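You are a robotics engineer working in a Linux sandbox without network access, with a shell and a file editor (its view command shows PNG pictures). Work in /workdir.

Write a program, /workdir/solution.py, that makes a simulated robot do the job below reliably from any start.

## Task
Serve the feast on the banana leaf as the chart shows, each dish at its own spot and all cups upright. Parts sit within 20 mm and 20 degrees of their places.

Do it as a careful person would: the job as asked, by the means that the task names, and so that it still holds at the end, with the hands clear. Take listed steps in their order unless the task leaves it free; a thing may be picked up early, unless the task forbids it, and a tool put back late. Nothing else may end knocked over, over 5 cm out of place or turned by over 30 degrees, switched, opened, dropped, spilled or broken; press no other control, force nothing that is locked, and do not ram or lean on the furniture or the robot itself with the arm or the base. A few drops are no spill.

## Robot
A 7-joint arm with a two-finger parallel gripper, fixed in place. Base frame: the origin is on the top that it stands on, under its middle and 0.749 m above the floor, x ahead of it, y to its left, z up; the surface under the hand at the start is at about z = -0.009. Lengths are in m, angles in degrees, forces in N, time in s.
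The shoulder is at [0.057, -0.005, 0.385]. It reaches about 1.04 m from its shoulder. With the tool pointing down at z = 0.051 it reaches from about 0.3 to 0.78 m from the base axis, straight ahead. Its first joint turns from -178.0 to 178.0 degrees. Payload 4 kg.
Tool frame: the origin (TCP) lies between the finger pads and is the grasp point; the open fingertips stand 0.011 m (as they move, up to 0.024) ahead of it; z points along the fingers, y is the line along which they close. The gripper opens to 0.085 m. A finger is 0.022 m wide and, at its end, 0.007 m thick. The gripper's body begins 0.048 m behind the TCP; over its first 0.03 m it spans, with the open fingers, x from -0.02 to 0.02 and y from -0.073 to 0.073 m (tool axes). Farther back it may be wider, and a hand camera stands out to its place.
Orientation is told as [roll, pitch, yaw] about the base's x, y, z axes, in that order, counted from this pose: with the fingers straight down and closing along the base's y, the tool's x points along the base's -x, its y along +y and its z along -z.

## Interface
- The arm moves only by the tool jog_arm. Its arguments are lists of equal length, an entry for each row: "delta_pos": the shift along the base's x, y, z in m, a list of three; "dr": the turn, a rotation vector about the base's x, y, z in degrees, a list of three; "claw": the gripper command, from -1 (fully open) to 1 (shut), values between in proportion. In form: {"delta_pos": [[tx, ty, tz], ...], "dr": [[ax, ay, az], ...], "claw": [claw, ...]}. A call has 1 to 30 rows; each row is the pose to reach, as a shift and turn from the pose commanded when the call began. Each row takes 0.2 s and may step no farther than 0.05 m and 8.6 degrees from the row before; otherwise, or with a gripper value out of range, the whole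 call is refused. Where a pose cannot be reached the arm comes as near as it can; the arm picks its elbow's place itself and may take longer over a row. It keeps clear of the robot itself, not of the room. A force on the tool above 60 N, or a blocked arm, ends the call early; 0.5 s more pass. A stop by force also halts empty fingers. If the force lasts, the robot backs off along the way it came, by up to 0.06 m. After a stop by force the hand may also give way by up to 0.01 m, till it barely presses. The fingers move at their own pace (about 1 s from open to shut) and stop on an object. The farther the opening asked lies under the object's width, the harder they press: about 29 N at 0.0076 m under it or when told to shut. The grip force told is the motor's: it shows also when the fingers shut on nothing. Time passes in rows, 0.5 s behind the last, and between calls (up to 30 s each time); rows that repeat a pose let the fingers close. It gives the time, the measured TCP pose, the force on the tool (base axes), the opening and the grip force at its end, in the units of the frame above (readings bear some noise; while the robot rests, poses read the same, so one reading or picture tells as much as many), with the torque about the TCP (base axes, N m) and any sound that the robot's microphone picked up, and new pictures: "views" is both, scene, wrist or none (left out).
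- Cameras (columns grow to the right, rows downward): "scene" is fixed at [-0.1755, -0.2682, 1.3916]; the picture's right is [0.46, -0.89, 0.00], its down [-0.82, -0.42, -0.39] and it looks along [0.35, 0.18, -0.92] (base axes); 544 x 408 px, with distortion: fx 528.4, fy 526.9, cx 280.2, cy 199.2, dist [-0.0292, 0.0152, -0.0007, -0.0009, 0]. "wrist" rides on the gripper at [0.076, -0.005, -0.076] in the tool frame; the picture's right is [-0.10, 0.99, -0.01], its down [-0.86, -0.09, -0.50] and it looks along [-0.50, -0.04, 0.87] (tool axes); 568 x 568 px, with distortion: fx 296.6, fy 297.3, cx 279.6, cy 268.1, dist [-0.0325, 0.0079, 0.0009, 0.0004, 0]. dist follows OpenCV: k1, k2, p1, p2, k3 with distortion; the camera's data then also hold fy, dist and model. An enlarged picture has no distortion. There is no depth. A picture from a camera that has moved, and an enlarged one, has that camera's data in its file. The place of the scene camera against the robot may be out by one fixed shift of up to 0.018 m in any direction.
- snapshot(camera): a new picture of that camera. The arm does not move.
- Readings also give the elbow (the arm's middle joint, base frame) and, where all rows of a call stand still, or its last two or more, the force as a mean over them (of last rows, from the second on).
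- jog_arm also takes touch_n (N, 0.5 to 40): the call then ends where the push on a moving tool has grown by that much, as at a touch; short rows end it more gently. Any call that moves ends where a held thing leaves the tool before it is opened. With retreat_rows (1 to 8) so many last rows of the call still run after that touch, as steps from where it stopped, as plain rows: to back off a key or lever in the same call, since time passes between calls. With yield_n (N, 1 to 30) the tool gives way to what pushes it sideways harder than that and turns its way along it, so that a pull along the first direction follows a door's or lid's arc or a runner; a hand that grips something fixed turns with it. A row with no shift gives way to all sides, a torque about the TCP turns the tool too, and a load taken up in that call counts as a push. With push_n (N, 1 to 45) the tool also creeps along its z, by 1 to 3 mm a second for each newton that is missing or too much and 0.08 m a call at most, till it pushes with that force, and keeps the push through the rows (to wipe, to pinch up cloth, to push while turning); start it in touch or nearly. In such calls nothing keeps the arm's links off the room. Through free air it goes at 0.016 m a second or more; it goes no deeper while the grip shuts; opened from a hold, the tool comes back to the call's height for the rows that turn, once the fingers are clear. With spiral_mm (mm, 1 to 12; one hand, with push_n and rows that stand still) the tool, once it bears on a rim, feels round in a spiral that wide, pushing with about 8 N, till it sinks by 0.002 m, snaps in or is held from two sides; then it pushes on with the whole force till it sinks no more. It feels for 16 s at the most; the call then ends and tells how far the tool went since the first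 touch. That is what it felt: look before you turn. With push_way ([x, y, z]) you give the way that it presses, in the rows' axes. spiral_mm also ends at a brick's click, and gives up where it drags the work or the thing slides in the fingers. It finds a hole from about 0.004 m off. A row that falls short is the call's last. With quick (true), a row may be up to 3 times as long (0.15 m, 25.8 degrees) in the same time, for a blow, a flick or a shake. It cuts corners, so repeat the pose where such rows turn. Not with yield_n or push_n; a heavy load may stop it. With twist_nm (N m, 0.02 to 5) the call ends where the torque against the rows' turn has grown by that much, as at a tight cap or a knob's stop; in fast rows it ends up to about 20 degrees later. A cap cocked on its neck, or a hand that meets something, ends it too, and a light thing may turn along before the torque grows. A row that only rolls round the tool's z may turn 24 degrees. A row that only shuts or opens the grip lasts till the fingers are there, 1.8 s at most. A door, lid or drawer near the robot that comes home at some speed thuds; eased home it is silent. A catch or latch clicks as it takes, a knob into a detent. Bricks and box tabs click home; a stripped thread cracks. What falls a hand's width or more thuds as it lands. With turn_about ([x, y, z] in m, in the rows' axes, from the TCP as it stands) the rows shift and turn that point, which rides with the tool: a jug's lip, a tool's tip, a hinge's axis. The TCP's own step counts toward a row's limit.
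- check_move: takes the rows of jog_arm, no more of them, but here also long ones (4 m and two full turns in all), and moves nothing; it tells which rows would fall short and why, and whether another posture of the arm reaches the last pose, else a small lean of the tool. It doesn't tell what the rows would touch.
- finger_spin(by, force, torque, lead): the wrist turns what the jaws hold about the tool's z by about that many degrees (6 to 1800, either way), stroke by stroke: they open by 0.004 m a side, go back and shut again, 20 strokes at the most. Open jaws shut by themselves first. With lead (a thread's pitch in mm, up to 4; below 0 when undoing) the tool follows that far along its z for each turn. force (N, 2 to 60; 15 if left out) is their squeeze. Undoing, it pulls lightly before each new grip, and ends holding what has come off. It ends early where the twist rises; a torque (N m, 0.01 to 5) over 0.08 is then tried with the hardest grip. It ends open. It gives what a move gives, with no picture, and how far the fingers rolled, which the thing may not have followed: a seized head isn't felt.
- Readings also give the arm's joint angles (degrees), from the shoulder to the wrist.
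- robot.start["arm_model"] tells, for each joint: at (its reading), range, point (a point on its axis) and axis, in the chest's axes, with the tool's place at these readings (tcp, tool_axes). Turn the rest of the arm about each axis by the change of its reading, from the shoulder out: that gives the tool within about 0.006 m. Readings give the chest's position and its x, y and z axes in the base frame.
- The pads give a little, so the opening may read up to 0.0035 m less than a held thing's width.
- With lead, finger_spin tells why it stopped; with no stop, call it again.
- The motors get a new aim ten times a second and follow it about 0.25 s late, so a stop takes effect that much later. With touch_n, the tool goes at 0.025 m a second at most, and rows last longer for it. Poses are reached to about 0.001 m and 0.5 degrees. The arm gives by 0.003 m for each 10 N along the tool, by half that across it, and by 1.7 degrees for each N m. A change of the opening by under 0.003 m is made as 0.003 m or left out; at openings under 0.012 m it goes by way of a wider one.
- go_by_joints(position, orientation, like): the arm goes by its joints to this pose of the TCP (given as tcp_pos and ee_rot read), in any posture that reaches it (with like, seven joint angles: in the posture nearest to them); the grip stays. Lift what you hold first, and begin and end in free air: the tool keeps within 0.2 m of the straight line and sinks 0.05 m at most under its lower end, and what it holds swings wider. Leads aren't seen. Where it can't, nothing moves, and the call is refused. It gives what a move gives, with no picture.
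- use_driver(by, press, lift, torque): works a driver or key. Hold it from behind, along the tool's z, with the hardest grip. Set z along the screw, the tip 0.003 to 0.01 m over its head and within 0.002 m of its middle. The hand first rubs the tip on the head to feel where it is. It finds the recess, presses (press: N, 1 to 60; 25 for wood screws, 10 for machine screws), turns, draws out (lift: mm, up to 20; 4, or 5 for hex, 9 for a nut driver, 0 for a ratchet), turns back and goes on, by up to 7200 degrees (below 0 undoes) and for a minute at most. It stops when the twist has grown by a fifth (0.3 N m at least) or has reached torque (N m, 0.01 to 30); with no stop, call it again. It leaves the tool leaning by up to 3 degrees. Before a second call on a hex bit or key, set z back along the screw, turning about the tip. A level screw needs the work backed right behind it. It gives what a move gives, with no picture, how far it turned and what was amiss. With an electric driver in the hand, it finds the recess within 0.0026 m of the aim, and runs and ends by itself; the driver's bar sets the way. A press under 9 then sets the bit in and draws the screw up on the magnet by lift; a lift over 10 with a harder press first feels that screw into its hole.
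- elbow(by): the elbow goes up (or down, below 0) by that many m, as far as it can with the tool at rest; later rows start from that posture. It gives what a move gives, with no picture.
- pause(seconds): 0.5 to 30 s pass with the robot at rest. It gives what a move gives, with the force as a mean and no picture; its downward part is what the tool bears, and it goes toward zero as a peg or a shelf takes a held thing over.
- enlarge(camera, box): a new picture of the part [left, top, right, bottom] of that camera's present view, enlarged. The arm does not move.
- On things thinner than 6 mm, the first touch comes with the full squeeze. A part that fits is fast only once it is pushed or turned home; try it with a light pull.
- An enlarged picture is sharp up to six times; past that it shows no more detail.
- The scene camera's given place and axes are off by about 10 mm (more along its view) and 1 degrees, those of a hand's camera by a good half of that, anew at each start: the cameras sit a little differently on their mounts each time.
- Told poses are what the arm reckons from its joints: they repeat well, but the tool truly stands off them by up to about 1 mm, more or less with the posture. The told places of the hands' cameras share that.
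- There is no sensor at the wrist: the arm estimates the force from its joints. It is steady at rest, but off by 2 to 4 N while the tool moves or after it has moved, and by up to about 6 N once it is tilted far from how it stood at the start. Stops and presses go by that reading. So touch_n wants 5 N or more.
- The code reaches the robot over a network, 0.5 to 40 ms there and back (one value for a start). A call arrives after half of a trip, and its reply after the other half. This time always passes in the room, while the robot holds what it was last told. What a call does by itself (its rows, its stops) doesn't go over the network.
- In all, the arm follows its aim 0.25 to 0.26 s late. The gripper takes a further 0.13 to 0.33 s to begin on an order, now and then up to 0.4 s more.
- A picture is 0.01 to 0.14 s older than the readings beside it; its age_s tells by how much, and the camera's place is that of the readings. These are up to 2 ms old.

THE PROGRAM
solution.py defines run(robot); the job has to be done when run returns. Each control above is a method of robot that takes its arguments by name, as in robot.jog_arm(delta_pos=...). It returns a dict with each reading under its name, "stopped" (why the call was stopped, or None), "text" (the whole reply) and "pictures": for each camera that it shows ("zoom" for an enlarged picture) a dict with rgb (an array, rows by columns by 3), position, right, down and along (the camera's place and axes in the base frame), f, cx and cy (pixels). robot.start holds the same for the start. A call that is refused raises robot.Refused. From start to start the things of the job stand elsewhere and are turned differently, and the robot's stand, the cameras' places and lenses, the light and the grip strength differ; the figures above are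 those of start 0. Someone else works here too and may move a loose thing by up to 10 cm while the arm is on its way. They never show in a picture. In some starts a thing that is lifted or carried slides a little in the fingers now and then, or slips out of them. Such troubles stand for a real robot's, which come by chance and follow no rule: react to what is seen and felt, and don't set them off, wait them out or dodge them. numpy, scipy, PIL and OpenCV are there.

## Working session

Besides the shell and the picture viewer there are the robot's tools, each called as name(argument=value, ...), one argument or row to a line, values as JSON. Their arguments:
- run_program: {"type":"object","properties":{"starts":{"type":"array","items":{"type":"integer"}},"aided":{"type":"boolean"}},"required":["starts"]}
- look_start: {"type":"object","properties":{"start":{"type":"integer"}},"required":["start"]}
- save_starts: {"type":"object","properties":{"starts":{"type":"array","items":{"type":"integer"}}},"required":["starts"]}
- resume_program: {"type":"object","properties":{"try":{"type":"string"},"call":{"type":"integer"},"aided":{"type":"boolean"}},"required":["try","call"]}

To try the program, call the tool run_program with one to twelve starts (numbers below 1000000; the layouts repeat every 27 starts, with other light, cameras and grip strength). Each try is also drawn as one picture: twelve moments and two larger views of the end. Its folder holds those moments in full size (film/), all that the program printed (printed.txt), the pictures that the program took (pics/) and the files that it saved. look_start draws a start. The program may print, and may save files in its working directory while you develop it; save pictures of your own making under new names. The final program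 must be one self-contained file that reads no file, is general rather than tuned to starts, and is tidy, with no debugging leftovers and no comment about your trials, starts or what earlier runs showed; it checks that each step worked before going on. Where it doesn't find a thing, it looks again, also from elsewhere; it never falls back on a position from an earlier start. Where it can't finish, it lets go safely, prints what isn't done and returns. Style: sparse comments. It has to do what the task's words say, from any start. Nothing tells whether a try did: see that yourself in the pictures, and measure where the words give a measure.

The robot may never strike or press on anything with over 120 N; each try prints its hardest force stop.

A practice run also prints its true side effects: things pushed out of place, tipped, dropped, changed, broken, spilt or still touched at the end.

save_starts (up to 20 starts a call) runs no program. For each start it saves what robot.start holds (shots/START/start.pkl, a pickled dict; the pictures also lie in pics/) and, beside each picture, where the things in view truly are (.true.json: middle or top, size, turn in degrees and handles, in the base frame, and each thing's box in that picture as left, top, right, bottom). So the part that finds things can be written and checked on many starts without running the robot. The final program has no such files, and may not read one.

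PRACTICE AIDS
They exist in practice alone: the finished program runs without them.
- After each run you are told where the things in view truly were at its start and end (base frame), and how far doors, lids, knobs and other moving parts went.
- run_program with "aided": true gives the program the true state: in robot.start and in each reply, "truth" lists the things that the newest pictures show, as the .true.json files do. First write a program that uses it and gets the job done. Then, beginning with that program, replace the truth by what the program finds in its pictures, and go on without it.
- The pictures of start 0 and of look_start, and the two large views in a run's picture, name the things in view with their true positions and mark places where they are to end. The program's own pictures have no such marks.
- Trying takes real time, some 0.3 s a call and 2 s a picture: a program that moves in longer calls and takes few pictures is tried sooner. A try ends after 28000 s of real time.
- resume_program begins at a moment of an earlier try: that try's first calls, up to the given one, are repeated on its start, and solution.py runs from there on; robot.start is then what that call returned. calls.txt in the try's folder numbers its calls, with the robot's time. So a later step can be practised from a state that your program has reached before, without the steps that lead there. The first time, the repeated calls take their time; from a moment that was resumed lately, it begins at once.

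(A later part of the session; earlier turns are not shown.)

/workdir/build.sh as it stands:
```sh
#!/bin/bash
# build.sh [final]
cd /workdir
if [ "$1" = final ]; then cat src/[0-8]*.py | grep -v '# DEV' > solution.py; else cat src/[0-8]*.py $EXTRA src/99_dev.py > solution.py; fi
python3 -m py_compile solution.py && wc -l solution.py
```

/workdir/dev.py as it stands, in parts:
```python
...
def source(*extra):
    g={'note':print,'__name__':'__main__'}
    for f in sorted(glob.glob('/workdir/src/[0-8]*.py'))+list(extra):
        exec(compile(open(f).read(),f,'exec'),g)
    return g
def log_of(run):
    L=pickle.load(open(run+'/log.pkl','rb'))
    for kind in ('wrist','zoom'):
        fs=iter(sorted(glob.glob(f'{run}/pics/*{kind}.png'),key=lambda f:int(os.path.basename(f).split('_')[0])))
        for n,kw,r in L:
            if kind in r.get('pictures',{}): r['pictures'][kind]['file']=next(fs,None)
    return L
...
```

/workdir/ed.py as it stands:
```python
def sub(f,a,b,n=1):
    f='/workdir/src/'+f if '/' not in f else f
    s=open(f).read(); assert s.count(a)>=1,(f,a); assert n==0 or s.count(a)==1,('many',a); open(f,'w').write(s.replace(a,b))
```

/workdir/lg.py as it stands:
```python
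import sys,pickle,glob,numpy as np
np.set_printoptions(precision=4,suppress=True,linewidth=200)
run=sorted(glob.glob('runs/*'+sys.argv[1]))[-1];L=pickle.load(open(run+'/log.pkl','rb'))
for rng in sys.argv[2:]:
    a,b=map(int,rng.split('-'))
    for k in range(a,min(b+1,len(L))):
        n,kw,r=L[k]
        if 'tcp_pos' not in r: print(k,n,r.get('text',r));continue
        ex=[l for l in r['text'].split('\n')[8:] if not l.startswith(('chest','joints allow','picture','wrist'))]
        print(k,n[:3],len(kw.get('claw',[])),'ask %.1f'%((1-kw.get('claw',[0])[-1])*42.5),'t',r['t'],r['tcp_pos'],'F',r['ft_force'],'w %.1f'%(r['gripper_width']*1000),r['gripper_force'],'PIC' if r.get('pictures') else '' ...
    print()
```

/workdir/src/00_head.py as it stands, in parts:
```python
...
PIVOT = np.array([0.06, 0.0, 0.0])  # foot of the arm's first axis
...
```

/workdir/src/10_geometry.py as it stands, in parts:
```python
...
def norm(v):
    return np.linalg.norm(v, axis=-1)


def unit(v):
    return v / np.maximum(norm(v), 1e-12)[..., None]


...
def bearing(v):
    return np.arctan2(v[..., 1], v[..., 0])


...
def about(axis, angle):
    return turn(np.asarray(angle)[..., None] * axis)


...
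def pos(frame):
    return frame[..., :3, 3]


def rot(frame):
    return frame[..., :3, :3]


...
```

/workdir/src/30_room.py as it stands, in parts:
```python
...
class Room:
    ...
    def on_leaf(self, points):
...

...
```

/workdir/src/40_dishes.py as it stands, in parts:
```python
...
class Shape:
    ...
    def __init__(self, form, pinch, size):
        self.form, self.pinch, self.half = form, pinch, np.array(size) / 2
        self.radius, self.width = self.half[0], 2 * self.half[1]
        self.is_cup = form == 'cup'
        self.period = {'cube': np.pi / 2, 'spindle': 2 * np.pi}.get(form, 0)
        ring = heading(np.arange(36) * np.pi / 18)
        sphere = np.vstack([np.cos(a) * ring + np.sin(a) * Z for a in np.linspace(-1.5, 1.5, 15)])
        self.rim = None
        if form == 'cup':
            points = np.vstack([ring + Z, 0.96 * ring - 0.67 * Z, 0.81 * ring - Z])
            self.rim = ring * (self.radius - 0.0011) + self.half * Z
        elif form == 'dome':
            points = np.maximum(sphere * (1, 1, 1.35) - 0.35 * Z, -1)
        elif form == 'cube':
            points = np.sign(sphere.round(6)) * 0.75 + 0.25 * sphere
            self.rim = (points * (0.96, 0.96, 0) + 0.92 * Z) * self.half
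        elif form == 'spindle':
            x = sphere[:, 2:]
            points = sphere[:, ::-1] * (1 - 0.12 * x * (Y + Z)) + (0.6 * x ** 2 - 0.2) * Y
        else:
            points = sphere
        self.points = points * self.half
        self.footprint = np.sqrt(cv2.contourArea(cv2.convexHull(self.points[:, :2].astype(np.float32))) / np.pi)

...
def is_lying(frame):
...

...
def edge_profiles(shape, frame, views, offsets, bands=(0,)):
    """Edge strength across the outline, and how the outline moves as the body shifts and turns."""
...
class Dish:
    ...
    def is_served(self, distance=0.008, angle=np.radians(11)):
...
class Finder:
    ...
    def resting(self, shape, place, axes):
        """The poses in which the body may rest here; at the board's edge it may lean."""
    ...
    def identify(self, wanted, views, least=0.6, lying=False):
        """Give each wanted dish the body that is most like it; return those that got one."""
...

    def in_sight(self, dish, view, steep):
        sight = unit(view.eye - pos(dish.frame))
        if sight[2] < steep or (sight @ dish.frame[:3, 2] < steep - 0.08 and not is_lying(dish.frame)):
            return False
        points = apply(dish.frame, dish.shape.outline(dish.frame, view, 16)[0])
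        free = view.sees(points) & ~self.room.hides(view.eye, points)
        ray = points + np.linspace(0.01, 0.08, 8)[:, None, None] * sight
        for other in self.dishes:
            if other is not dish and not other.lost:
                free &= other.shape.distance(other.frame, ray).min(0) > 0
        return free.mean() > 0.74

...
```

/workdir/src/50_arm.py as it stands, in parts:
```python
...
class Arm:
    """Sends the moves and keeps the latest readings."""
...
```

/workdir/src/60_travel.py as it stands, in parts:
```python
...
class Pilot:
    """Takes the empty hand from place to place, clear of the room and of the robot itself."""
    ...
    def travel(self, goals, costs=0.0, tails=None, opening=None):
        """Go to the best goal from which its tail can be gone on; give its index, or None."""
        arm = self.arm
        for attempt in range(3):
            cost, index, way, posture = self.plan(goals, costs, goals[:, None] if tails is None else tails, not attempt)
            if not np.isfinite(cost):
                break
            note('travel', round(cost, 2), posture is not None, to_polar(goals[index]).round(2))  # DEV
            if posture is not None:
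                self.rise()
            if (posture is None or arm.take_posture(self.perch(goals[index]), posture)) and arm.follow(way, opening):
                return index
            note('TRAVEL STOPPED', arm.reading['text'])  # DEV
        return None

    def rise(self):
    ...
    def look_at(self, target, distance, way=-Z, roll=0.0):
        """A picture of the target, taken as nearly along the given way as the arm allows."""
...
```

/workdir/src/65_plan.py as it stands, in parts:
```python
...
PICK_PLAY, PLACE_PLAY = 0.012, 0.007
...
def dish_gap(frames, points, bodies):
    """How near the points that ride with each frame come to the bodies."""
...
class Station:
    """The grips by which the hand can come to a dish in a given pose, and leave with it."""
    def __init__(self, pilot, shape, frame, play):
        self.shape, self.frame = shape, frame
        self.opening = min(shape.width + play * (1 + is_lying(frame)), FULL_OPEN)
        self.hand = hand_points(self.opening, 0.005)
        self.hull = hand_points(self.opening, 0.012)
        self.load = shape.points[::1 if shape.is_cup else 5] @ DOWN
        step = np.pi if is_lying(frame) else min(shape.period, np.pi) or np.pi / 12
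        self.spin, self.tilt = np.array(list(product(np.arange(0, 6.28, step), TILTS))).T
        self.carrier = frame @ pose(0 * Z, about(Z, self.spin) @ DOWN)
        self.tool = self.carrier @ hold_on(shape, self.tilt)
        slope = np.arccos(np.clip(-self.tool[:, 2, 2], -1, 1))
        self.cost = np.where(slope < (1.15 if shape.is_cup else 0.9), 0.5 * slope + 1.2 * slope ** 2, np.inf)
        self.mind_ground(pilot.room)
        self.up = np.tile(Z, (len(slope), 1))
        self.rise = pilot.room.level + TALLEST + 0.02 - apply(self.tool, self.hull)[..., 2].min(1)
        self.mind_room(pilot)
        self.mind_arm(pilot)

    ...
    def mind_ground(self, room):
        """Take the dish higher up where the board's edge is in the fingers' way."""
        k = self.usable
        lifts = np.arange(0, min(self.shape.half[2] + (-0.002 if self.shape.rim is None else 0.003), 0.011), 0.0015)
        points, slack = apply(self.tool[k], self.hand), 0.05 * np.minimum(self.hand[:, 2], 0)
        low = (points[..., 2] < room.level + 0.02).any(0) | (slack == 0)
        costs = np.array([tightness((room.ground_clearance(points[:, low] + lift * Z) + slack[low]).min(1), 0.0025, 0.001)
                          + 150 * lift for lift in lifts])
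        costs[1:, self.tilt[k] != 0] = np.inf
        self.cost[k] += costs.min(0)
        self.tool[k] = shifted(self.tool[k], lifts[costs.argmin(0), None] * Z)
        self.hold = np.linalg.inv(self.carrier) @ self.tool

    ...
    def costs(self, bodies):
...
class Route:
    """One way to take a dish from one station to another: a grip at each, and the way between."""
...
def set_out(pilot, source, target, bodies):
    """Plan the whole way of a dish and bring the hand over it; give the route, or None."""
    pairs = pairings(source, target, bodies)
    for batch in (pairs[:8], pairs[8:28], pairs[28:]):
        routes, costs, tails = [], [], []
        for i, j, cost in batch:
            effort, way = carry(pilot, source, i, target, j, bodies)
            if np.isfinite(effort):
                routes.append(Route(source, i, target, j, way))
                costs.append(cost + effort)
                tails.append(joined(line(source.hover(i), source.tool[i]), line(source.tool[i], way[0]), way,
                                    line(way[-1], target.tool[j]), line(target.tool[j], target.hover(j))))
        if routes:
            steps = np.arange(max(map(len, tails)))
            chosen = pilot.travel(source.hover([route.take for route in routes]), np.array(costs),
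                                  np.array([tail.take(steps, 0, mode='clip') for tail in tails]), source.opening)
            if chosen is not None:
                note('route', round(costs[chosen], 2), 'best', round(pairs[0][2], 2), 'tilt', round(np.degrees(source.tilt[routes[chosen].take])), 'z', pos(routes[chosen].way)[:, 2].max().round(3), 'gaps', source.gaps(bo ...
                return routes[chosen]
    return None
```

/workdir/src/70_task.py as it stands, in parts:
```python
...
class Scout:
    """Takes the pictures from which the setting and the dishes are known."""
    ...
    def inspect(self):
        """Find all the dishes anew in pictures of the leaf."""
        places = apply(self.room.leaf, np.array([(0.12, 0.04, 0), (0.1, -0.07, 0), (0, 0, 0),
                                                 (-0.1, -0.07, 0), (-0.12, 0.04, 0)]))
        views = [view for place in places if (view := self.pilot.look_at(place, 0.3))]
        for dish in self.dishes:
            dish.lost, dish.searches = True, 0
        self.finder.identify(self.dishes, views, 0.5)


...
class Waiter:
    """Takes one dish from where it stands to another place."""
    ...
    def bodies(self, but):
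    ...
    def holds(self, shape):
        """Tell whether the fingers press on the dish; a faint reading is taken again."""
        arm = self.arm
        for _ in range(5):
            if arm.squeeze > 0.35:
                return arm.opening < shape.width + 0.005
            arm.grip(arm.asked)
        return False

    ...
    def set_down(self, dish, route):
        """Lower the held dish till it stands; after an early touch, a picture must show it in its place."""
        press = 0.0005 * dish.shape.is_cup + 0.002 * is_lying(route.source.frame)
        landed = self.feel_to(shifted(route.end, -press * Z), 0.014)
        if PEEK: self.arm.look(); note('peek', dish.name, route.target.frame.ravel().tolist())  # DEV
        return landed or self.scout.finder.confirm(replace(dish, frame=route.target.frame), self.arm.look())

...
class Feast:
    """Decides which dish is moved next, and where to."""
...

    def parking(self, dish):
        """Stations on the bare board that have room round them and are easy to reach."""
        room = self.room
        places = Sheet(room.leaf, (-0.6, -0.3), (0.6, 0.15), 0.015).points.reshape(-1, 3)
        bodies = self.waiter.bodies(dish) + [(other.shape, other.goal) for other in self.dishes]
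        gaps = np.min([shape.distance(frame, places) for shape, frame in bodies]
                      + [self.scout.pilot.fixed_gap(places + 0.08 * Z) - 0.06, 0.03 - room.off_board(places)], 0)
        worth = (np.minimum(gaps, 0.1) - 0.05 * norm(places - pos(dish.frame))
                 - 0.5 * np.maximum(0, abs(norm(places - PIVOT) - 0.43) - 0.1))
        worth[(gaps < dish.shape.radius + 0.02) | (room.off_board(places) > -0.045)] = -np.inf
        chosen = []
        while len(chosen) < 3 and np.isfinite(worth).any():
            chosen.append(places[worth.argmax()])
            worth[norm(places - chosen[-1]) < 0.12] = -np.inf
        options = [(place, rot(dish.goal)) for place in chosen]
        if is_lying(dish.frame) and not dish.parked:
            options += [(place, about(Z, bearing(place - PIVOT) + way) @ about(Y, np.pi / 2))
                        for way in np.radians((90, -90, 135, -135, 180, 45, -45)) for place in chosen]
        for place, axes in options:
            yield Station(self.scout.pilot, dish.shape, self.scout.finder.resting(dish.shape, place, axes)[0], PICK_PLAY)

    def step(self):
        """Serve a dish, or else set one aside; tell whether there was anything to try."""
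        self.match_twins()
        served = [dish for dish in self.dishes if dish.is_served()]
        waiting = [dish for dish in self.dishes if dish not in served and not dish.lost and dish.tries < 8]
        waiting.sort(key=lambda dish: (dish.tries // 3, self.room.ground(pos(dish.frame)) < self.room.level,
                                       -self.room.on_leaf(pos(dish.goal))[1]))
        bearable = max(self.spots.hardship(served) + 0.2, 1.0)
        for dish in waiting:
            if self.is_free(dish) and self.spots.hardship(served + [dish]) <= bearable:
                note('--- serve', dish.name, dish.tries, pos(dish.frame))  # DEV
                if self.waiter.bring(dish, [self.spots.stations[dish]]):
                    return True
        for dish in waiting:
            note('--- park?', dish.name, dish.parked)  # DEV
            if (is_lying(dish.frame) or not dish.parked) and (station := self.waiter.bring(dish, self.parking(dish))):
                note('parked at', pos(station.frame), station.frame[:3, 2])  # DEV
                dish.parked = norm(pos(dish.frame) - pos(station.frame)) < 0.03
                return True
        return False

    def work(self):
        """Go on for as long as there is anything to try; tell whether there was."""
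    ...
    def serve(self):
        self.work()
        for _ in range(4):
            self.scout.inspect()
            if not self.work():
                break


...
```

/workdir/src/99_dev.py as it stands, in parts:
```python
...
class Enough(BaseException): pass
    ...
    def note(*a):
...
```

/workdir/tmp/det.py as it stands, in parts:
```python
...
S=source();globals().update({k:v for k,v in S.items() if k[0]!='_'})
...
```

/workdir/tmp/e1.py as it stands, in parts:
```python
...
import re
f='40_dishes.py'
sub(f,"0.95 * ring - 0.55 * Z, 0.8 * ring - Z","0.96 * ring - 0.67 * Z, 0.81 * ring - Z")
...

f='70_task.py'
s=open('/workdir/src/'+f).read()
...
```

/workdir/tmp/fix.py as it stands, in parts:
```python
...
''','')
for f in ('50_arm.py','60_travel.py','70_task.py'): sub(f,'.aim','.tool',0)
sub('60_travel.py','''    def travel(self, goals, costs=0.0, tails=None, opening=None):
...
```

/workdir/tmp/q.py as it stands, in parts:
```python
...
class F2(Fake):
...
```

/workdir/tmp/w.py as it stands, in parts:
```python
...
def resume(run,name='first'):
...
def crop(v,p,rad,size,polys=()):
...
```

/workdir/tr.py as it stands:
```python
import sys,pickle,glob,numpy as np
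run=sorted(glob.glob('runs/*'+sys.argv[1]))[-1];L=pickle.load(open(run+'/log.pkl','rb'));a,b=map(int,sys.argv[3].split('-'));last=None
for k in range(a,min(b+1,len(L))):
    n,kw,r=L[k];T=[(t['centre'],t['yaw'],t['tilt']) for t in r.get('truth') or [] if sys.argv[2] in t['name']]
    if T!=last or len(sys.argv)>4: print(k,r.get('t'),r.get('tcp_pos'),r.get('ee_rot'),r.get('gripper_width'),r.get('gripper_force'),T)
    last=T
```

```bash
cd /workdir/tmp && cat > v1.py <<'EOF'
from w import *
run,room,D,F,views=resume('027_start226')
ims=[]
for (a,b,p) in ((290,296,[0.175,-0.324,0.011]),(315,322,[0.332,-0.139,0.011]),(326,330,[0.298,0.203,0.013])):
    V=views(a,b);print(len(V))
    for v in V[-1:]: ims.append(crop(v,np.array(p),0.04,380))
row1=np.hstack(ims)
run,room,D,F,views=resume('027_start231');ims=[]
for (a,b,p) in ((155,156,[0.415,0.075,0.021]),(168,170,[0.378,0.122,0.021]),(196,197,[0.2388,0.2893,0.0155])):
    V=views(a,b);print(len(V))
    ims.append(cv2.resize(V[-1].rgb[...,::-1],(380,380)))
cv2.imwrite('t.png',np.vstack([row1,np.hstack(ims)]))
EOF
OMP_NUM_THREADS=1 python3 v1.py; cd ..; python3 tr.py 027_start231 bean 160-175 1 | cut -c1-200
```

```text
2
3
2
1
2
1
160 382.5 [0.3819, -0.1715, 0.1063] [-0.2, -0.5, 135.3] 0.0588 0.2 [([0.381, -0.172, 0.019], -159.0, 0)]
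161 383.2 [0.3819, -0.1712, 0.1062] [-0.2, -0.5, 135.4] 0.0588 0.0 [([0.381, -0.172, 0.019], -159.0, 0)]
162 384.3 [0.381, -0.1714, 0.1073] [0.2, 0.1, 134.9] 0.0588 0.1 [([0.381, -0.172, 0.019], -159.0, 0)]
163 388.6 [0.381, -0.1714, 0.03] [-0.2, 0.1, 134.8] 0.0588 0.0 [([0.381, -0.172, 0.019], -159.0, 0)]
164 390.4 [0.381, -0.1715, 0.0302] [-0.2, 0.1, 134.8] 0.0464 30.7 [([0.381, -0.172, 0.019], -159.0, 0)]
165 391.1 [0.3811, -0.1715, 0.0302] [-0.2, 0.1, 134.9] 0.0464 31.6 [([0.381, -0.172, 0.019], -159.0, 0)]
166 395.6 [0.377, 0.1227, 0.0827] [0.0, 0.0, 166.3] 0.0468 36.8 [([0.377, 0.122, 0.05], -129.0, 1)]
167 397.8 [0.3776, 0.1219, 0.0534] [-0.1, 0.0, 166.3] 0.0468 36.3 [([0.378, 0.121, 0.021], -129.0, 1)]
168 398.8 [0.3777, 0.1219, 0.0534] [-0.1, 0.0, 166.3] 0.0468 37.2 [([0.378, 0.121, 0.021], -129.0, 1)]
169 399.5 [0.3777, 0.1219, 0.0534] [-0.1, 0.0, 166.3] 0.0468 37.0 [([0.378, 0.121, 0.021], -129.0, 1)]
170 400.2 [0.3776, 0.1219, 0.0534] [-0.1, 0.0, 166.3] 0.0468 36.0 [([0.378, 0.121, 0.021], -129.0, 1)]
171 401.4 [0.3776, 0.1219, 0.0533] [-0.1, 0.0, 166.3] 0.0536 0.0 [([0.378, 0.122, 0.021], -129.0, 0)]
172 402.7 [0.3775, 0.1225, 0.1077] [-0.1, 0.0, 166.3] 0.0536 0.0 [([0.378, 0.122, 0.021], -129.0, 0)]
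173 403.4 [0.3776, 0.1226, 0.1077] [-0.1, 0.0, 166.3] 0.0536 0.1 [([0.378, 0.122, 0.021], -129.0, 0)]
174 409.8 [0.5235, -0.0546, 0.1081] [0.4, -0.1, 135.4] 0.0488 0.0 [([0.378, 0.122, 0.021], -129.0, 0)]
175 410.5 [0.5235, -0.0544, 0.1084] [0.4, -0.1, 135.4] 0.0488 0.0 [([0.378, 0.122, 0.021], -129.0, 0)]
```

View /workdir/tmp/t.png

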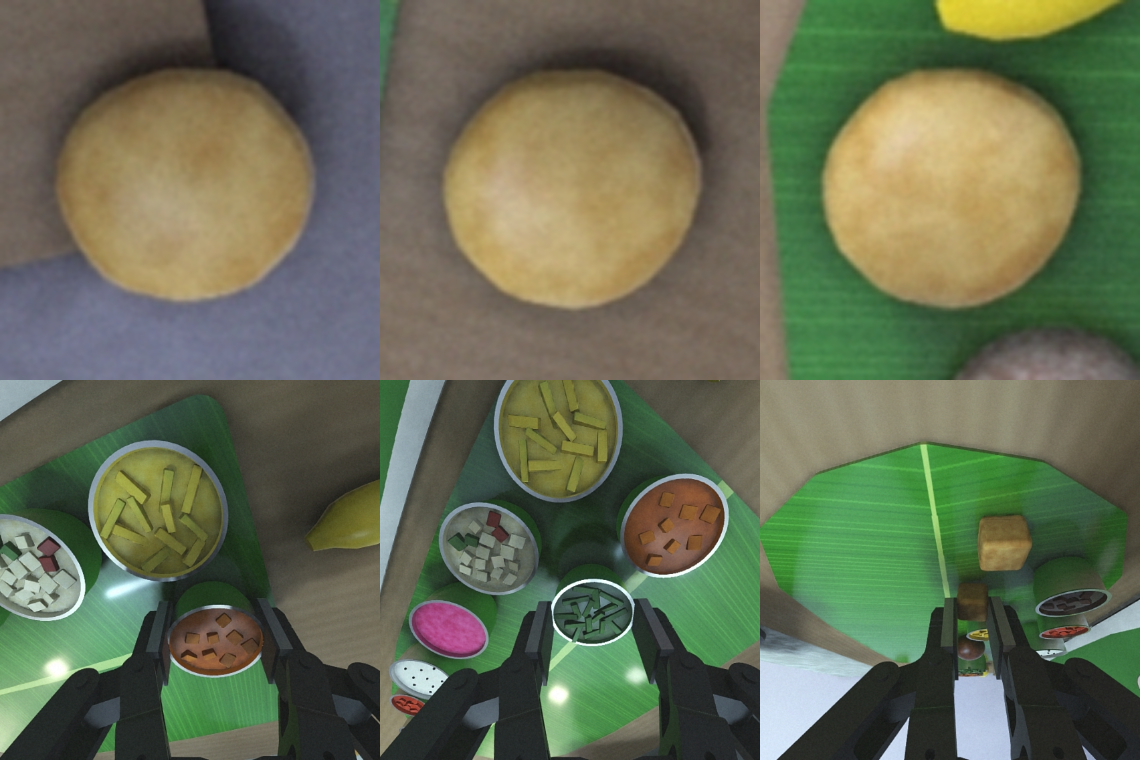

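```bash
cd /workdir; cd tmp && cat > g1.py <<'EOF'
from w import *
def excess(shape,frame,view):
    offsets=np.linspace(-0.003,0.003,61)
    strength,slope=edge_profiles(shape,frame,[view],offsets)
    o=unit(slope[:,:2])@frame[:2,:2]
    return np.array([[offsets[strength[s*o[:,a]>0.95].sum(0).argmax()] for s in (1,-1)] for a in (0,1)])
for run in sorted(glob.glob('/workdir/runs/02[67]*')):
    run,room,D,F,views=resume(os.path.basename(run),'end');L=log_of(run);n=len(L)
    V=views(n-16,n)
    o=[]
    for d in D:
        if d.name=='chunk' and not d.lost and V:
            v=max(V,key=lambda v:unit(v.eye-pos(d.frame))[2])
            T=[t['tilt'] for _,_,r in L[-16:] for t in r.get('truth') or [] if 'chunk' in t['name'] and norm(t['centre']-pos(d.frame))<0.01]
            e=excess(d.shape,d.frame,v).sum(1)*1000
            o.append('tilt %4s view %2.0f e %5.1f %5.1f diff %5.1f'%(T[0] if T else '?',np.degrees(np.arccos(unit(v.eye-pos(d.frame))[2])),*e,e[0]-e[1]))
    print(run[-3:],' | '.join(o))
EOF
sed -i '1a import os' g1.py; OMP_NUM_THREADS=1 python3 g1.py
```

```text
217 tilt    0 view 11 e   0.6   0.4 diff   0.2 | tilt    ? view 13 e   0.5   0.8 diff  -0.3
225 tilt    0 view 12 e   1.1   0.4 diff   0.7 | tilt    0 view  6 e   0.7   1.1 diff  -0.4
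227 tilt    ? view  5 e   0.8   0.8 diff   0.0 | tilt    0 view 12 e   1.1   0.3 diff   0.8
229 tilt    0 view 11 e   0.8   0.1 diff   0.7 | tilt    ? view  6 e   0.6   0.3 diff   0.3
230 tilt    0 view 14 e   1.1   0.9 diff   0.2 | tilt    0 view  6 e   1.1   1.0 diff   0.1
236 tilt    0 view 10 e   1.0   0.3 diff   0.7 | tilt    0 view  6 e   0.5   0.4 diff   0.1
240 tilt    0 view 11 e   0.7   0.3 diff   0.4 | tilt    ? view  6 e   0.5   0.8 diff  -0.3
241 tilt   90 view 14 e   0.4  -1.6 diff   2.0 | tilt    0 view  6 e   0.0   0.4 diff  -0.4
220 tilt    0 view  9 e   0.7   0.7 diff   0.0 | tilt    ? view  4 e   0.9   1.0 diff  -0.1
221 tilt    0 view  5 e   0.7   0.6 diff   0.1 | tilt    0 view 13 e   1.3   0.3 diff   1.0
222 tilt    0 view 12 e   0.0   0.7 diff  -0.7 | tilt    ? view  5 e   0.1   0.6 diff  -0.5
223 tilt    ? view  5 e   0.6   0.6 diff   0.0 | tilt    0 view 13 e   0.4   1.0 diff  -0.6
224 tilt    ? view  5 e   1.0   0.9 diff   0.1 | tilt    0 view 13 e   1.2   0.5 diff   0.7
226 tilt    0 view  4 e   1.2   0.9 diff   0.3 | tilt    0 view  9 e   1.2   0.7 diff   0.5
228 tilt    ? view  6 e   0.5   0.9 diff  -0.4 | tilt    0 view 10 e   1.1   0.4 diff   0.7
231 tilt    0 view  8 e   0.6   0.4 diff   0.2 | tilt    ? view  4 e   0.5  -1.3 diff   1.8
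232 tilt    ? view  5 e   0.5   0.6 diff  -0.1 | tilt    0 view 10 e   0.6   0.2 diff   0.4
233 tilt    0 view 12 e   1.0   0.0 diff   1.0 | tilt    ? view  6 e   0.5   0.5 diff   0.0
234 tilt    ? view  5 e   0.7   0.4 diff   0.3 | tilt    0 view  9 e   0.7   0.1 diff   0.6
235 tilt    0 view 11 e   0.2   0.7 diff  -0.5 | tilt    ? view  5 e   0.5   0.2 diff   0.3
```

```bash
cd /workdir && cat > tmp/e2.py <<'EOF'
import sys; sys.path.insert(0,'/workdir')
from ed import sub
sub('40_dishes.py','''    def in_sight(self''','''    def tell_face(self, dish, view):
        """A chunk is a little lower than wide: from straight above, one on its side looks oblong."""
        shape, axes = dish.shape, rot(dish.frame)
        offsets = np.linspace(-0.003, 0.003, 61)
        strength, slope = edge_profiles(shape, dish.frame, [view], offsets)
        outward = unit(slope[:, :3] * (1, 1, 0)) @ axes
        length, width = (sum(offsets[strength[outward @ side > 0.95].sum(0).argmax()] for side in (axis, -axis))
                         for axis in (X, Y))
        note('face', round(length, 4), round(width, 4), unit(view.eye - pos(dish.frame)))  # DEV
        if 0.6 < abs(length - width) / (shape.width - 2 * shape.half[2]) < 1.6:
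            sides = axes @ about(Z, (length > width) * np.pi / 2 + np.array([0, np.pi])) @ about(Y, np.pi / 2)
            freer = np.argmin(sides[:, :, 2] @ rot(self.room.leaf) @ (X + Y))
            dish.frame = self.resting(shape, pos(dish.frame), sides[freer])[0]

    def in_sight(self''')
sub('65_plan.py',"play * (1 + is_lying(frame))","play * (1 + shape.is_cup * is_lying(frame))")
sub('65_plan.py',"        costs[1:, self.tilt[k] != 0] = np.inf\n","        if self.shape.is_cup or not is_lying(self.frame):\n            costs[1:, self.tilt[k] != 0] = np.inf\n")
sub('65_plan.py','''            if np.isfinite(effort):
                routes.append(Route(source, i, target, j, way))
''','''            route = Route(source, i, target, j, way)
            if np.isfinite(effort) and dish_gap(route.end, target.hand, bodies) > 0.001:
                routes.append(route)
''')
sub('65_plan.py','Take the dish higher up where the board\'s edge is in the fingers\' way.','Take the dish higher up where the board is in the fingers\' way.')
sub('70_task.py',"press = 0.0005 * dish.shape.is_cup + 0.002 * is_lying(route.source.frame)","press = dish.shape.is_cup * (0.0005 + 0.002 * is_lying(route.source.frame))")
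sub('70_task.py','''        self.finder.identify(self.dishes, views, 0.5)
''','''        for dish in self.finder.identify(self.dishes, views, 0.5):
            if dish.shape.form == 'cube' and (view := self.pilot.look_at(pos(dish.frame), 0.21)):
                self.finder.tell_face(dish, view)
''')
EOF
python3 tmp/e2.py && ./build.sh && grep -E '^\[' runs/027_start231/dev.txt | head -14 | cut -c1-150; python3 lg.py 027_start231 12-22 | cut -c1-260; grep -n -E 'no route|recover|check|---' runs/027_start220/dev.txt | cut -c1-150 | head -30
```

```text
1872 solution.py
[1 1s] travel 0.43 False [-0.87  0.33  0.46  0.   -0.42  0.  ]
[3 5s] travel 0.12 False [-0.52  0.33  0.46 -0.   -0.42 -0.  ]
[5 7s] travel 0.0 False [-0.17  0.33  0.46 -0.   -0.42 -0.  ]
[7 9s] travel 0.0 False [ 0.17  0.33  0.46  0.   -0.42  0.  ]
[9 11s] travel 0.0 False [ 0.52  0.33  0.46  0.   -0.42  0.  ]
[11 13s] travel 0.0 False [ 0.87  0.33  0.46 -0.   -0.42 -0.  ]
[13 17s] travel 0.6 True [ 1.4   0.53  0.31 -0.01 -0.18  0.01]
[15 18s] TRAVEL STOPPED t: 20.4
[15 18s] travel 0.6 True [ 1.4   0.53  0.31 -0.01 -0.18  0.01]
[17 18s] TRAVEL STOPPED t: 21.3
[17 18s] travel 0.6 True [ 1.4   0.53  0.31 -0.01 -0.18  0.01]
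[19 19s] TRAVEL STOPPED t: 22.2
[19 19s] travel 0.67 True [ 1.83  0.39  0.31 -0.01 -0.18  0.01]
[23 26s] travel 0.92 False [ 1.62  0.28  0.31 -0.02  0.12  0.01]
12 jog 5 ask 85.0 t 17.7 [0.2718, 0.2531, 0.4594] F [0.8, 0.4, -1.1] w 85.2 0.0  elbow: [0.0748, -0.133, 0.7841]
13 jog 1 ask 85.0 t 18.4 [0.2722, 0.2527, 0.4595] F [0.7, 0.5, -1.1] w 85.2 0.0 PIC joint angles: [93.9, -19.0, 29.6, 114.6, 17.2, 59.3, -19.7] | elbow: [0.0748, -0.133, 0.7841]
14 jog 3 ask 85.0 t 20.4 [0.3051, 0.2908, 0.4595] F [0.1, 0.4, 1.7] w 85.2 0.0  elbow: [0.067, -0.001, 0.8061]
15 go_by_joints {'refused': 'it found no way there; nothing moved'}
16 jog 2 ask 85.0 t 21.3 [0.3048, 0.2907, 0.459] F [-0.8, 0.3, 2.1] w 85.2 0.1  elbow: [0.0648, 0.041, 0.804]
17 go_by_joints {'refused': 'it found no way there; nothing moved'}
18 jog 2 ask 85.0 t 22.2 [0.3048, 0.2911, 0.4594] F [-0.2, 0.9, 2.2] w 85.2 0.0  elbow: [0.0671, 0.0639, 0.8008]
19 go_by_joints {'refused': 'it found no way there; nothing moved'}
20 jog 2 ask 85.0 t 23.2 [0.3049, 0.2912, 0.4592] F [-1.0, 0.2, 2.4] w 85.2 0.1  elbow: [0.0681, 0.0751, 0.7989]
21 go_ 0 ask 42.5 t 29.0 [0.0879, 0.3901, 0.3794] F [0.0, 1.1, 0.5] w 85.2 0.1  elbow: [0.1779, 0.0779, 0.781]
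22 jog 9 ask 85.0 t 31.3 [-0.0407, 0.3785, 0.3075] F [0.7, -0.2, 0.9] w 85.2 0.1  elbow: [0.157, 0.1301, 0.773]

38:[45 214s] --- serve chunk 0 [0.1936 0.3284 0.0183]
39:[45 214s] no route chunk
40:[45 214s] --- serve rice 0 [0.2413 0.1492 0.0271]
47:[57 252s] --- serve chunk 0 [0.1936 0.3284 0.0183]
48:[57 252s] no route chunk
49:[57 252s] --- serve jaggery payasam 0 [0.1411 0.2981 0.0361]
56:[69 278s] --- serve chunk 0 [0.1936 0.3283 0.0183]
63:[81 300s] --- serve curd 0 [ 0.3562 -0.0635  0.0219]
70:[93 327s] --- serve mango 0 [0.5927 0.0204 0.0191]
77:[105 354s] --- serve beet 0 [0.0493 0.483  0.0219]
84:[118 386s] --- serve thoran 0 [0.1892 0.4825 0.0219]
91:[131 417s] --- serve ginger 0 [ 0.4601 -0.0068  0.0191]
98:[144 448s] --- serve lime 0 [0.0313 0.389  0.0191]
102:[146 456s] recover rice 0.27
106:[152 470s] --- serve lime 1 [0.0312 0.3899 0.0191]
113:[164 497s] --- serve beans 0 [ 0.517  -0.0822  0.0219]
120:[177 525s] --- serve pumpkin 0 [0.1029 0.4063 0.0219]
127:[190 555s] --- serve fritter 0 [-0.0535  0.3368  0.021 ]
134:[203 586s] --- serve chunk 0 [0.6662 0.0628 0.0163]
141:[217 622s] --- serve rice 0 [0.0088 0.2436 0.0251]
148:[231 655s] --- serve pappadam 0 [0.6175 0.1441 0.0168]
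155:[244 687s] --- serve banana 0 [0.4828 0.1547 0.0224]
162:[258 717s] --- serve avial 0 [ 0.2826 -0.0165  0.0219]
169:[271 747s] --- serve milk payasam 0 [ 0.5126 -0.2136  0.0341]
```

```bash
cd /workdir && python3 - <<'EOF'
from ed import sub
sub('60_travel.py',"            note('TRAVEL STOPPED', arm.reading['text'])  # DEV\n","            note('TRAVEL STOPPED', arm.reading['stopped'])  # DEV\n            costs = costs + 2 * (np.arange(len(goals)) == index)\n")
EOF
./build.sh; cd tmp && cat > q2.py <<'EOF'
from q import *
from w import resume
import os
def world2(run,name='end'):
    run,room,D,F,views=resume(run,name)
    st=log_of(run)[0][2];st['pictures']['wrist']['rgb']=cv2.imread(st['pictures']['wrist']['file'])
    fk=F2(S,st);arm=Arm(fk);pilot=Pilot(arm,room);sc=Scout(pilot);sc.dishes,sc.finder=D,F
    sc.glance=sc.inspect=sc.recover=lambda *a:True
    pilot.rise();return fk,sc
def go2(run):
    N=[];S['PEEK']=False;S['note']=lambda *a:N.append(' '.join(map(str,a)))
    fk,sc=world2(run);fe=Feast(sc,Waiter(sc));o=[]
    for d in sc.dishes: d.frame=d.goal;d.lost=False
    for d in sc.dishes[15:17]:
        for k in (0,1):
            sides=rot(d.goal)@about(Z,k*np.pi/2+np.array([0,np.pi]))@about(Y,np.pi/2)
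            d.frame=sc.finder.resting(d.shape,pos(d.goal),sides[np.argmin(sides[:,:,2]@rot(sc.room.leaf)@(X+Y))])[0];d.tries=1;d.parked=False
            N.clear();fe.work()
            o.append(('ok ' if d.is_served() else 'FAIL ')+','.join(n.split()[5]+':'+n.split()[1] for n in N if n.startswith('route')));d.frame=d.goal
    return run[-3:]+' '+' | '.join(o)
if __name__=='__main__':
    from multiprocessing import Pool
    cv2.setNumThreads(0)
    for l in Pool(2).imap(go2,[os.path.basename(r) for r in sorted(glob.glob('/workdir/runs/02[67]*'))]): print(l,flush=True)
EOF
OMP_NUM_THREADS=1 timeout 550 python3 q2.py
```

```text
1873 solution.py
217 ok -45:5.64 | ok 45:8.82,0:0.55 | ok -90:0.81,-45:5.32 | ok -90:1.07,-45:5.32
225 ok -45:4.43 | ok 90:0.51,45:4.04 | ok -90:0.45,-45:5.49 | ok 90:0.57,-45:5.49
227 ok -90:0.52,45:4.39,0:0.49 | ok 90:0.56,45:4.39,0:0.49 | ok 90:1.57,45:4.39,0:0.53 | ok -45:7.71
229 ok -45:6.58 | ok 90:0.68,-45:5.48 | ok -90:0.5,-45:5.49 | ok 90:0.69,-45:5.49
230 ok -45:6.88 | FAIL -90:0.46 | FAIL -90:0.48 | FAIL -90:0.52
236 ok -45:6.57,0:0.56 | ok 110:2.25,45:7.61 | ok -90:1.09,-45:5.43 | ok 90:1.5,-45:5.43
240 ok -45:5.42 | ok 45:7.03 | ok -90:0.5,-45:5.69 | ok -90:0.61,-45:5.69
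241 ok -45:4.94 | ok 90:0.47,45:4.05 | ok -90:0.46,-45:5.56 | ok -90:0.56,-45:5.56
220 ok -45:7.07,0:0.55 | ok 90:1.39,-45:7.77,0:0.55 | ok -90:0.9,-45:7.26 | ok 90:1.31,-45:7.26
221 ok 90:0.48,-45:8.28 | ok -90:0.53,-45:8.28 | ok -45:6.5 | ok -45:9.57,0:0.45
222 ok -45:5.28 | ok 45:6.94 | ok -90:0.51,-45:5.6 | ok -90:0.68,-45:5.6
223 ok -90:0.5,45:4.21,0:0.47 | ok 90:0.48,45:4.21,0:0.47 | ok -90:0.66,45:4.21,0:0.49 | ok 90:0.54,45:4.21,0:0.49
224 ok -90:0.51,-45:5.37 | ok -90:0.5,-45:5.37 | ok -90:1.14,-45:5.43 | ok -45:8.15
226 ok -90:1.21,-45:5.25 | ok -90:1.51,-45:5.25 | ok -45:6.89 | ok 45:6.81
228 ok -90:1.12,-45:4.5 | ok 90:1.24,-45:4.5 | ok -45:6.03,0:0.54 | ok 90:1.24,45:5.81
231 ok -45:6.02,0:0.55 | ok -90:1.4,45:5.61 | ok -90:0.82,-45:5.21 | ok -90:1.36,-45:5.21
232 ok -90:0.98,-45:4.32 | ok 90:1.27,-45:4.32 | ok -45:5.82 | ok 90:1.11,45:4.32
233 ok -45:4.75 | ok 90:0.61,45:4.05 | ok -90:0.47,-45:5.4 | ok -90:0.57,-45:5.4
234 ok -90:1.14,-45:4.24 | ok -90:1.47,-45:4.24 | ok -90:2.26,-45:5.76 | ok 45:7.93
235 ok -45:5.08 | ok -45:6.72,0:0.47 | ok -90:0.5,-45:5.88 | ok -90:0.71,-45:5.88
```

```bash
cd /workdir/tmp && cat > q3.py <<'EOF'
from q2 import *
N=[];S['PEEK']=False;S['note']=print
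fk,sc=world2('026_start230');fe=Feast(sc,Waiter(sc));pilot=sc.pilot
for d in sc.dishes: d.frame=d.goal;d.lost=False
d=sc.dishes[16];k=0
sides=rot(d.goal)@about(Z,k*np.pi/2+np.array([0,np.pi]))@about(Y,np.pi/2)
d.frame=sc.finder.resting(d.shape,pos(d.goal),sides[np.argmin(sides[:,:,2]@rot(sc.room.leaf)@(X+Y))])[0]
fe.step();print(sc.room.scale,sc.room.on_leaf(pos(d.frame)),d.frame[:3,2]@rot(sc.room.leaf))
B=fe.waiter.bodies(d)
def show(s): print([(round(np.degrees(s.spin[k])),round(np.degrees(s.tilt[k])),round(float(s.cost[k]),1),round(float(s.costs(B)[k]),1)) for k in s.usable if abs(s.tilt[k])>0.7])
show(Station(pilot,d.shape,d.frame,PICK_PLAY))
for s in fe.parking(d): show(s)
EOF
OMP_NUM_THREADS=1 python3 q3.py | cut -c1-400
```

```text
--- serve chunk 0 [0.1235 0.358  0.0152]
no route chunk
--- park? chunk False
travel 1.11 False [ 1.41  0.37  0.11  0.   -0.    0.95]
route 0.48 best 0.23 tilt -90 z 0.086 gaps [0.0076] [1.]
feel False [-0.0001  0.0003 -0.0002] 0 3
held chunk 0.0205 0.0165 0.01647456717028687 3
feel False [ 0. -0.  0.] 0 3
parked at [0.0054 0.4693 0.0132] [-0.9933 -0.1156  0.    ]
1.0340690490043873 [-0.3     0.015   0.0082] [-0.6297 -0.7768  0.    ]
[(0, -45, 5.8, 5.8), (0, -65, 2.6, 2.6), (0, -90, 0.0, 0.0), (0, -110, 0.3, 0.3), (0, -125, 0.8, 0.8), (0, -140, 3.5, 3.5), (180, 45, 5.6, 5.6), (180, 70, 1.2, 1.2), (180, 90, 0.0, 0.0), (180, 110, 0.3, 0.3), (180, 125, 0.8, 0.8)]
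[(0, -45, 4.4, 4.4), (90, 45, 2.3, 2.3), (90, -45, 2.9, 2.9), (180, 45, 4.1, 4.1), (180, -45, 1.1, 1.2), (270, 45, 3.0, 3.0), (270, -45, 2.3, 2.3)]
[(90, 45, 1.2, 1.2), (90, -45, 2.2, 2.2), (270, 45, 2.2, 2.2), (270, -45, 1.1, 1.1)]
[(0, 45, 1.3, 1.3), (0, -45, 1.9, 3.1), (90, 45, 1.2, 1.2), (90, -45, 2.4, 2.4), (180, -45, 1.3, 1.3), (270, 45, 2.3, 2.3), (270, -45, 1.1, 1.1)]
```

```bash
cd /workdir && python3 - <<'EOF'
from ed import sub
sub('70_task.py',"""            if dish.shape.form == 'cube' and (view := self.pilot.look_at(pos(dish.frame), 0.21)):
                self.finder.tell_face(dish, view)
""","""            if dish.shape.form == 'cube' and dish.is_served() and dish.tries < 5:
                if view := self.pilot.look_at(pos(dish.frame), 0.21):
                    self.finder.tell_face(dish, view)
""")
sub('70_task.py','''        options = [(place, rot(dish.goal)) for place in chosen]
        if is_lying(dish.frame) and not dish.parked:
            options += [(place, about(Z, bearing(place - PIVOT) + way) @ about(Y, np.pi / 2))
                        for way in np.radians((90, -90, 135, -135, 180, 45, -45)) for place in chosen]
        for place, axes in options:
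            yield Station(self.scout.pilot, dish.shape, self.scout.finder.resting(dish.shape, place, axes)[0], PICK_PLAY)
''','''        return chosen

    def parking(self, dish):
        """Stations to set a dish aside at: upright, or else lying so that it is easy to stand up."""
        def station(place, axes):
            return Station(self.scout.pilot, shape, self.scout.finder.resting(shape, place, axes)[0], PICK_PLAY)

        shape, places, bodies = dish.shape, self.free_places(dish), self.waiter.bodies(dish)
        yield from (station(place, rot(dish.goal)) for place in places)
        if is_lying(dish.frame) and not dish.parked:
            lying = (station(place, about(Z, bearing(place - PIVOT) + way) @ about(Y, np.pi / 2))
                     for way in np.radians(range(45, 360, 45)) for place in places)
            yield from sorted(lying, key=lambda each: each.costs(bodies)[abs(each.tilt) < shape.flattest].min())
''')
sub('70_task.py','''    def parking(self, dish):
        """Stations on the bare board that have room round them and are easy to reach."""
''','''    def free_places(self, dish):
        """Places on the bare board that have room round them and are easy to reach."""
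''')
sub('70_task.py',"dish.tries < 8]","dish.tries < 10]")
sub('70_task.py',"for _ in range(4):\n            self.scout.inspect()","for _ in range(5):\n            self.scout.inspect()")
sub('65_plan.py',"slope < (1.15 if shape.is_cup else 0.9)","slope < shape.flattest")
sub('40_dishes.py',"        self.is_cup = form == 'cup'\n","        self.is_cup = form == 'cup'\n        self.flattest = 1.15 if self.is_cup else 0.9  # how far from plumb the fingers may come to it\n")
EOF
./build.sh; cd tmp; OMP_NUM_THREADS=1 timeout 550 python3 q2.py
```

```text
1882 solution.py
217 ok -45:5.64 | ok 45:8.82,0:0.55 | ok -90:0.81,-45:5.32 | ok -90:1.07,-45:5.32
225 ok -45:4.43 | ok 90:0.51,45:4.04 | ok -90:0.48,-45:5.65 | ok -90:0.73,-45:5.65
227 ok -90:0.52,-45:4.96 | ok 90:0.5,-45:4.96 | ok 90:1.51,-45:4.96 | ok -45:7.71
229 ok -45:6.58 | ok 90:1.14,-45:6.9 | ok 90:0.56,-45:5.09 | ok 90:1.15,-45:5.09
230 ok -45:6.88 | ok -90:0.58,-45:5.42 | ok 90:0.45,-45:6.31 | ok -90:0.58,-45:6.31
236 ok -45:6.57,0:0.56 | ok 90:1.73,45:4.43 | ok -65:4.88,-45:4.47 | ok 90:1.53,45:4.07,0:0.48
240 ok -45:5.42 | ok 45:7.03 | ok -90:0.48,-45:5.66 | ok -90:0.67,-45:5.66
241 ok -45:4.94 | ok 90:0.47,45:4.05 | ok -65:3.91,-45:5.7 | ok 90:0.61,45:6.33
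220 ok -45:7.07,0:0.55 | ok 90:1.52,-45:6.04 | ok 90:0.93,-45:4.42 | ok 90:1.43,-45:4.42
221 ok -65:3.94,-45:8.24 | ok 90:0.62,-45:8.24 | ok -45:6.5 | ok -45:9.57,0:0.45
222 ok -45:5.28 | ok 45:6.94 | ok -90:0.51,-45:5.38 | ok -90:0.68,-45:5.38
223 ok -90:0.56,-45:5.62 | ok 90:0.54,-45:5.62 | ok -90:0.66,-45:5.67 | ok -90:0.54,-45:5.67
224 ok -90:0.55,-45:5.5 | ok -65:4.94,-45:5.5 | ok -90:1.18,-45:5.61 | ok -45:8.15
226 ok -90:1.21,-45:5.04 | ok -90:1.51,-45:5.04 | ok -45:6.89 | ok 45:6.81
228 ok -65:4.55,-45:4.32 | ok 90:1.5,-45:4.32 | ok -45:6.03,0:0.54 | ok 90:1.59,45:4.13
231 ok -45:6.02,0:0.55 | ok 90:1.48,45:4.35 | ok -65:4.81,-45:4.86 | ok 90:1.42,45:3.61,0:0.47
232 ok -90:1.02,-45:4.36 | ok 90:1.46,-45:4.36 | ok -45:5.82 | ok 90:1.17,-45:4.51
233 ok -45:4.75 | ok 90:0.61,45:4.05 | ok -90:0.47,-45:5.4 | ok -90:0.57,-45:5.4
234 ok -90:1.14,45:6.84 | ok -90:1.47,45:6.84 | ok -90:2.32,45:6.13 | ok 45:7.93
235 ok -45:5.08 | ok -45:6.72,0:0.47 | ok -90:0.5,-45:5.88 | ok -90:0.71,-45:5.88
```

```bash
cd /workdir; grep -E 'SLIPPED|PICK FAILED|BACK|feel True \[[^]]* 0\.0(0[4-9]|[1-9])[0-9 ]*\] \[' runs/02[67]*/dev.txt | cut -c6-170
```

```text
026_start217/dev.txt:[202 489s] PICK FAILED chunk None 0.0125 0.1 (np.float64(0.0009760707116558037), np.float64(0.001747031313597181))
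026_start229/dev.txt:[198 517s] SLIPPED pumpkin None [0.3555 0.1876 0.0799]
026_start230/dev.txt:[213 572s] feel True [-0.0001  0.0004  0.0056] [1.3, 0.9, -0.1] 24.6
026_start230/dev.txt:[214 575s] feel True [-0.0002  0.0003  0.0057] [0.9, 0.5, 0.2] 24.2
026_start230/dev.txt:[273 701s] SLIPPED milk payasam None [ 0.4    -0.1241  0.1071]
026_start236/dev.txt:[119 337s] SLIPPED curd None [0.2742 0.3472 0.0866]
026_start236/dev.txt:[264 685s] feel True [ 0.0002 -0.0002  0.0087] [0.4, -1.5, 3.5] 5.4
026_start236/dev.txt:[265 688s] feel True [0.0007 0.0002 0.0087] [0.6, -1.7, 3.2] 5.0
026_start240/dev.txt:[167 490s] feel True [-0.0005  0.0002  0.0207] [0.8, -0.2, 1.1] 36.7
026_start240/dev.txt:[168 491s] feel True [-0.0003  0.0001  0.0207] [1.2, -0.5, 0.5] 37.3
026_start240/dev.txt:[170 498s] feel True [ 0.0002 -0.0006  0.0142] [-0.9, -1.0, 1.3] 35.8
026_start240/dev.txt:[171 500s] feel True [ 0.0001 -0.0005  0.0142] [-0.6, -1.2, 1.9] 35.6
026_start240/dev.txt:[171 500s] SLIPPED beans stopped in row 3: the force on the tool changed by as much as was asked; the commanded pose now lies on the row's line,
026_start241/dev.txt:[118 350s] feel True [ 0.0003 -0.0006  0.0057] [-0.4, 0.2, 2.8] 20.4
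026_start241/dev.txt:[119 353s] feel True [ 0.     -0.0004  0.0058] [-0.3, -0.4, 2.1] 20.1
026_start241/dev.txt:[139 378s] SLIPPED ginger None [ 0.3726 -0.2795  0.0856]
027_start220/dev.txt:[280 772s] feel True [ 0.0004 -0.      0.0044] [0.2, -1.3, 0.2] 18.7
027_start220/dev.txt:[281 775s] feel True [ 0.0005 -0.      0.0044] [0.0, -1.0, 0.1] 17.8
027_start221/dev.txt:[92 328s] feel True [-0.0006 -0.0002  0.0078] [1.5, -0.3, 1.2] 17.5
027_start221/dev.txt:[93 330s] feel True [-0.0005 -0.0002  0.0079] [1.2, 0.3, 1.5] 17.9
027_start224/dev.txt:[221 614s] SLIPPED fritter None [0.3483 0.2812 0.0839]
027_start226/dev.txt:[181 457s] PICK FAILED chunk None 0.012 0.1 (np.float64(0.0006759761620744445), np.float64(0.007878060995410706))
027_start226/dev.txt:[309 725s] SLIPPED pappadam None [ 0.3608 -0.1352  0.0775]
027_start228/dev.txt:[168 484s] SLIPPED ginger None [0.2271 0.3008 0.0888]
027_start231/dev.txt:[167 471s] feel True [ 0.0001 -0.0006  0.0212] [-1.2, 0.9, 0.5] 36.3
027_start231/dev.txt:[168 473s] feel True [ 0.0002 -0.0006  0.0212] [-1.2, 0.9, -0.1] 37.2
027_start231/dev.txt:[195 532s] feel True [0.0006 0.0006 0.0076] [-1.6, -0.4, 4.0] 23.5
027_start231/dev.txt:[196 534s] feel True [ 0.0004 -0.0004  0.0076] [-1.0, -0.4, 3.3] 24.0
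027_start231/dev.txt:[286 714s] SLIPPED jaggery payasam None [0.2292 0.4393 0.0951]
027_start231/dev.txt:[326 790s] SLIPPED jaggery payasam None [0.209  0.5135 0.1122]
027_start233/dev.txt:[133 416s] SLIPPED curd None [0.4536 0.268  0.0872]
```

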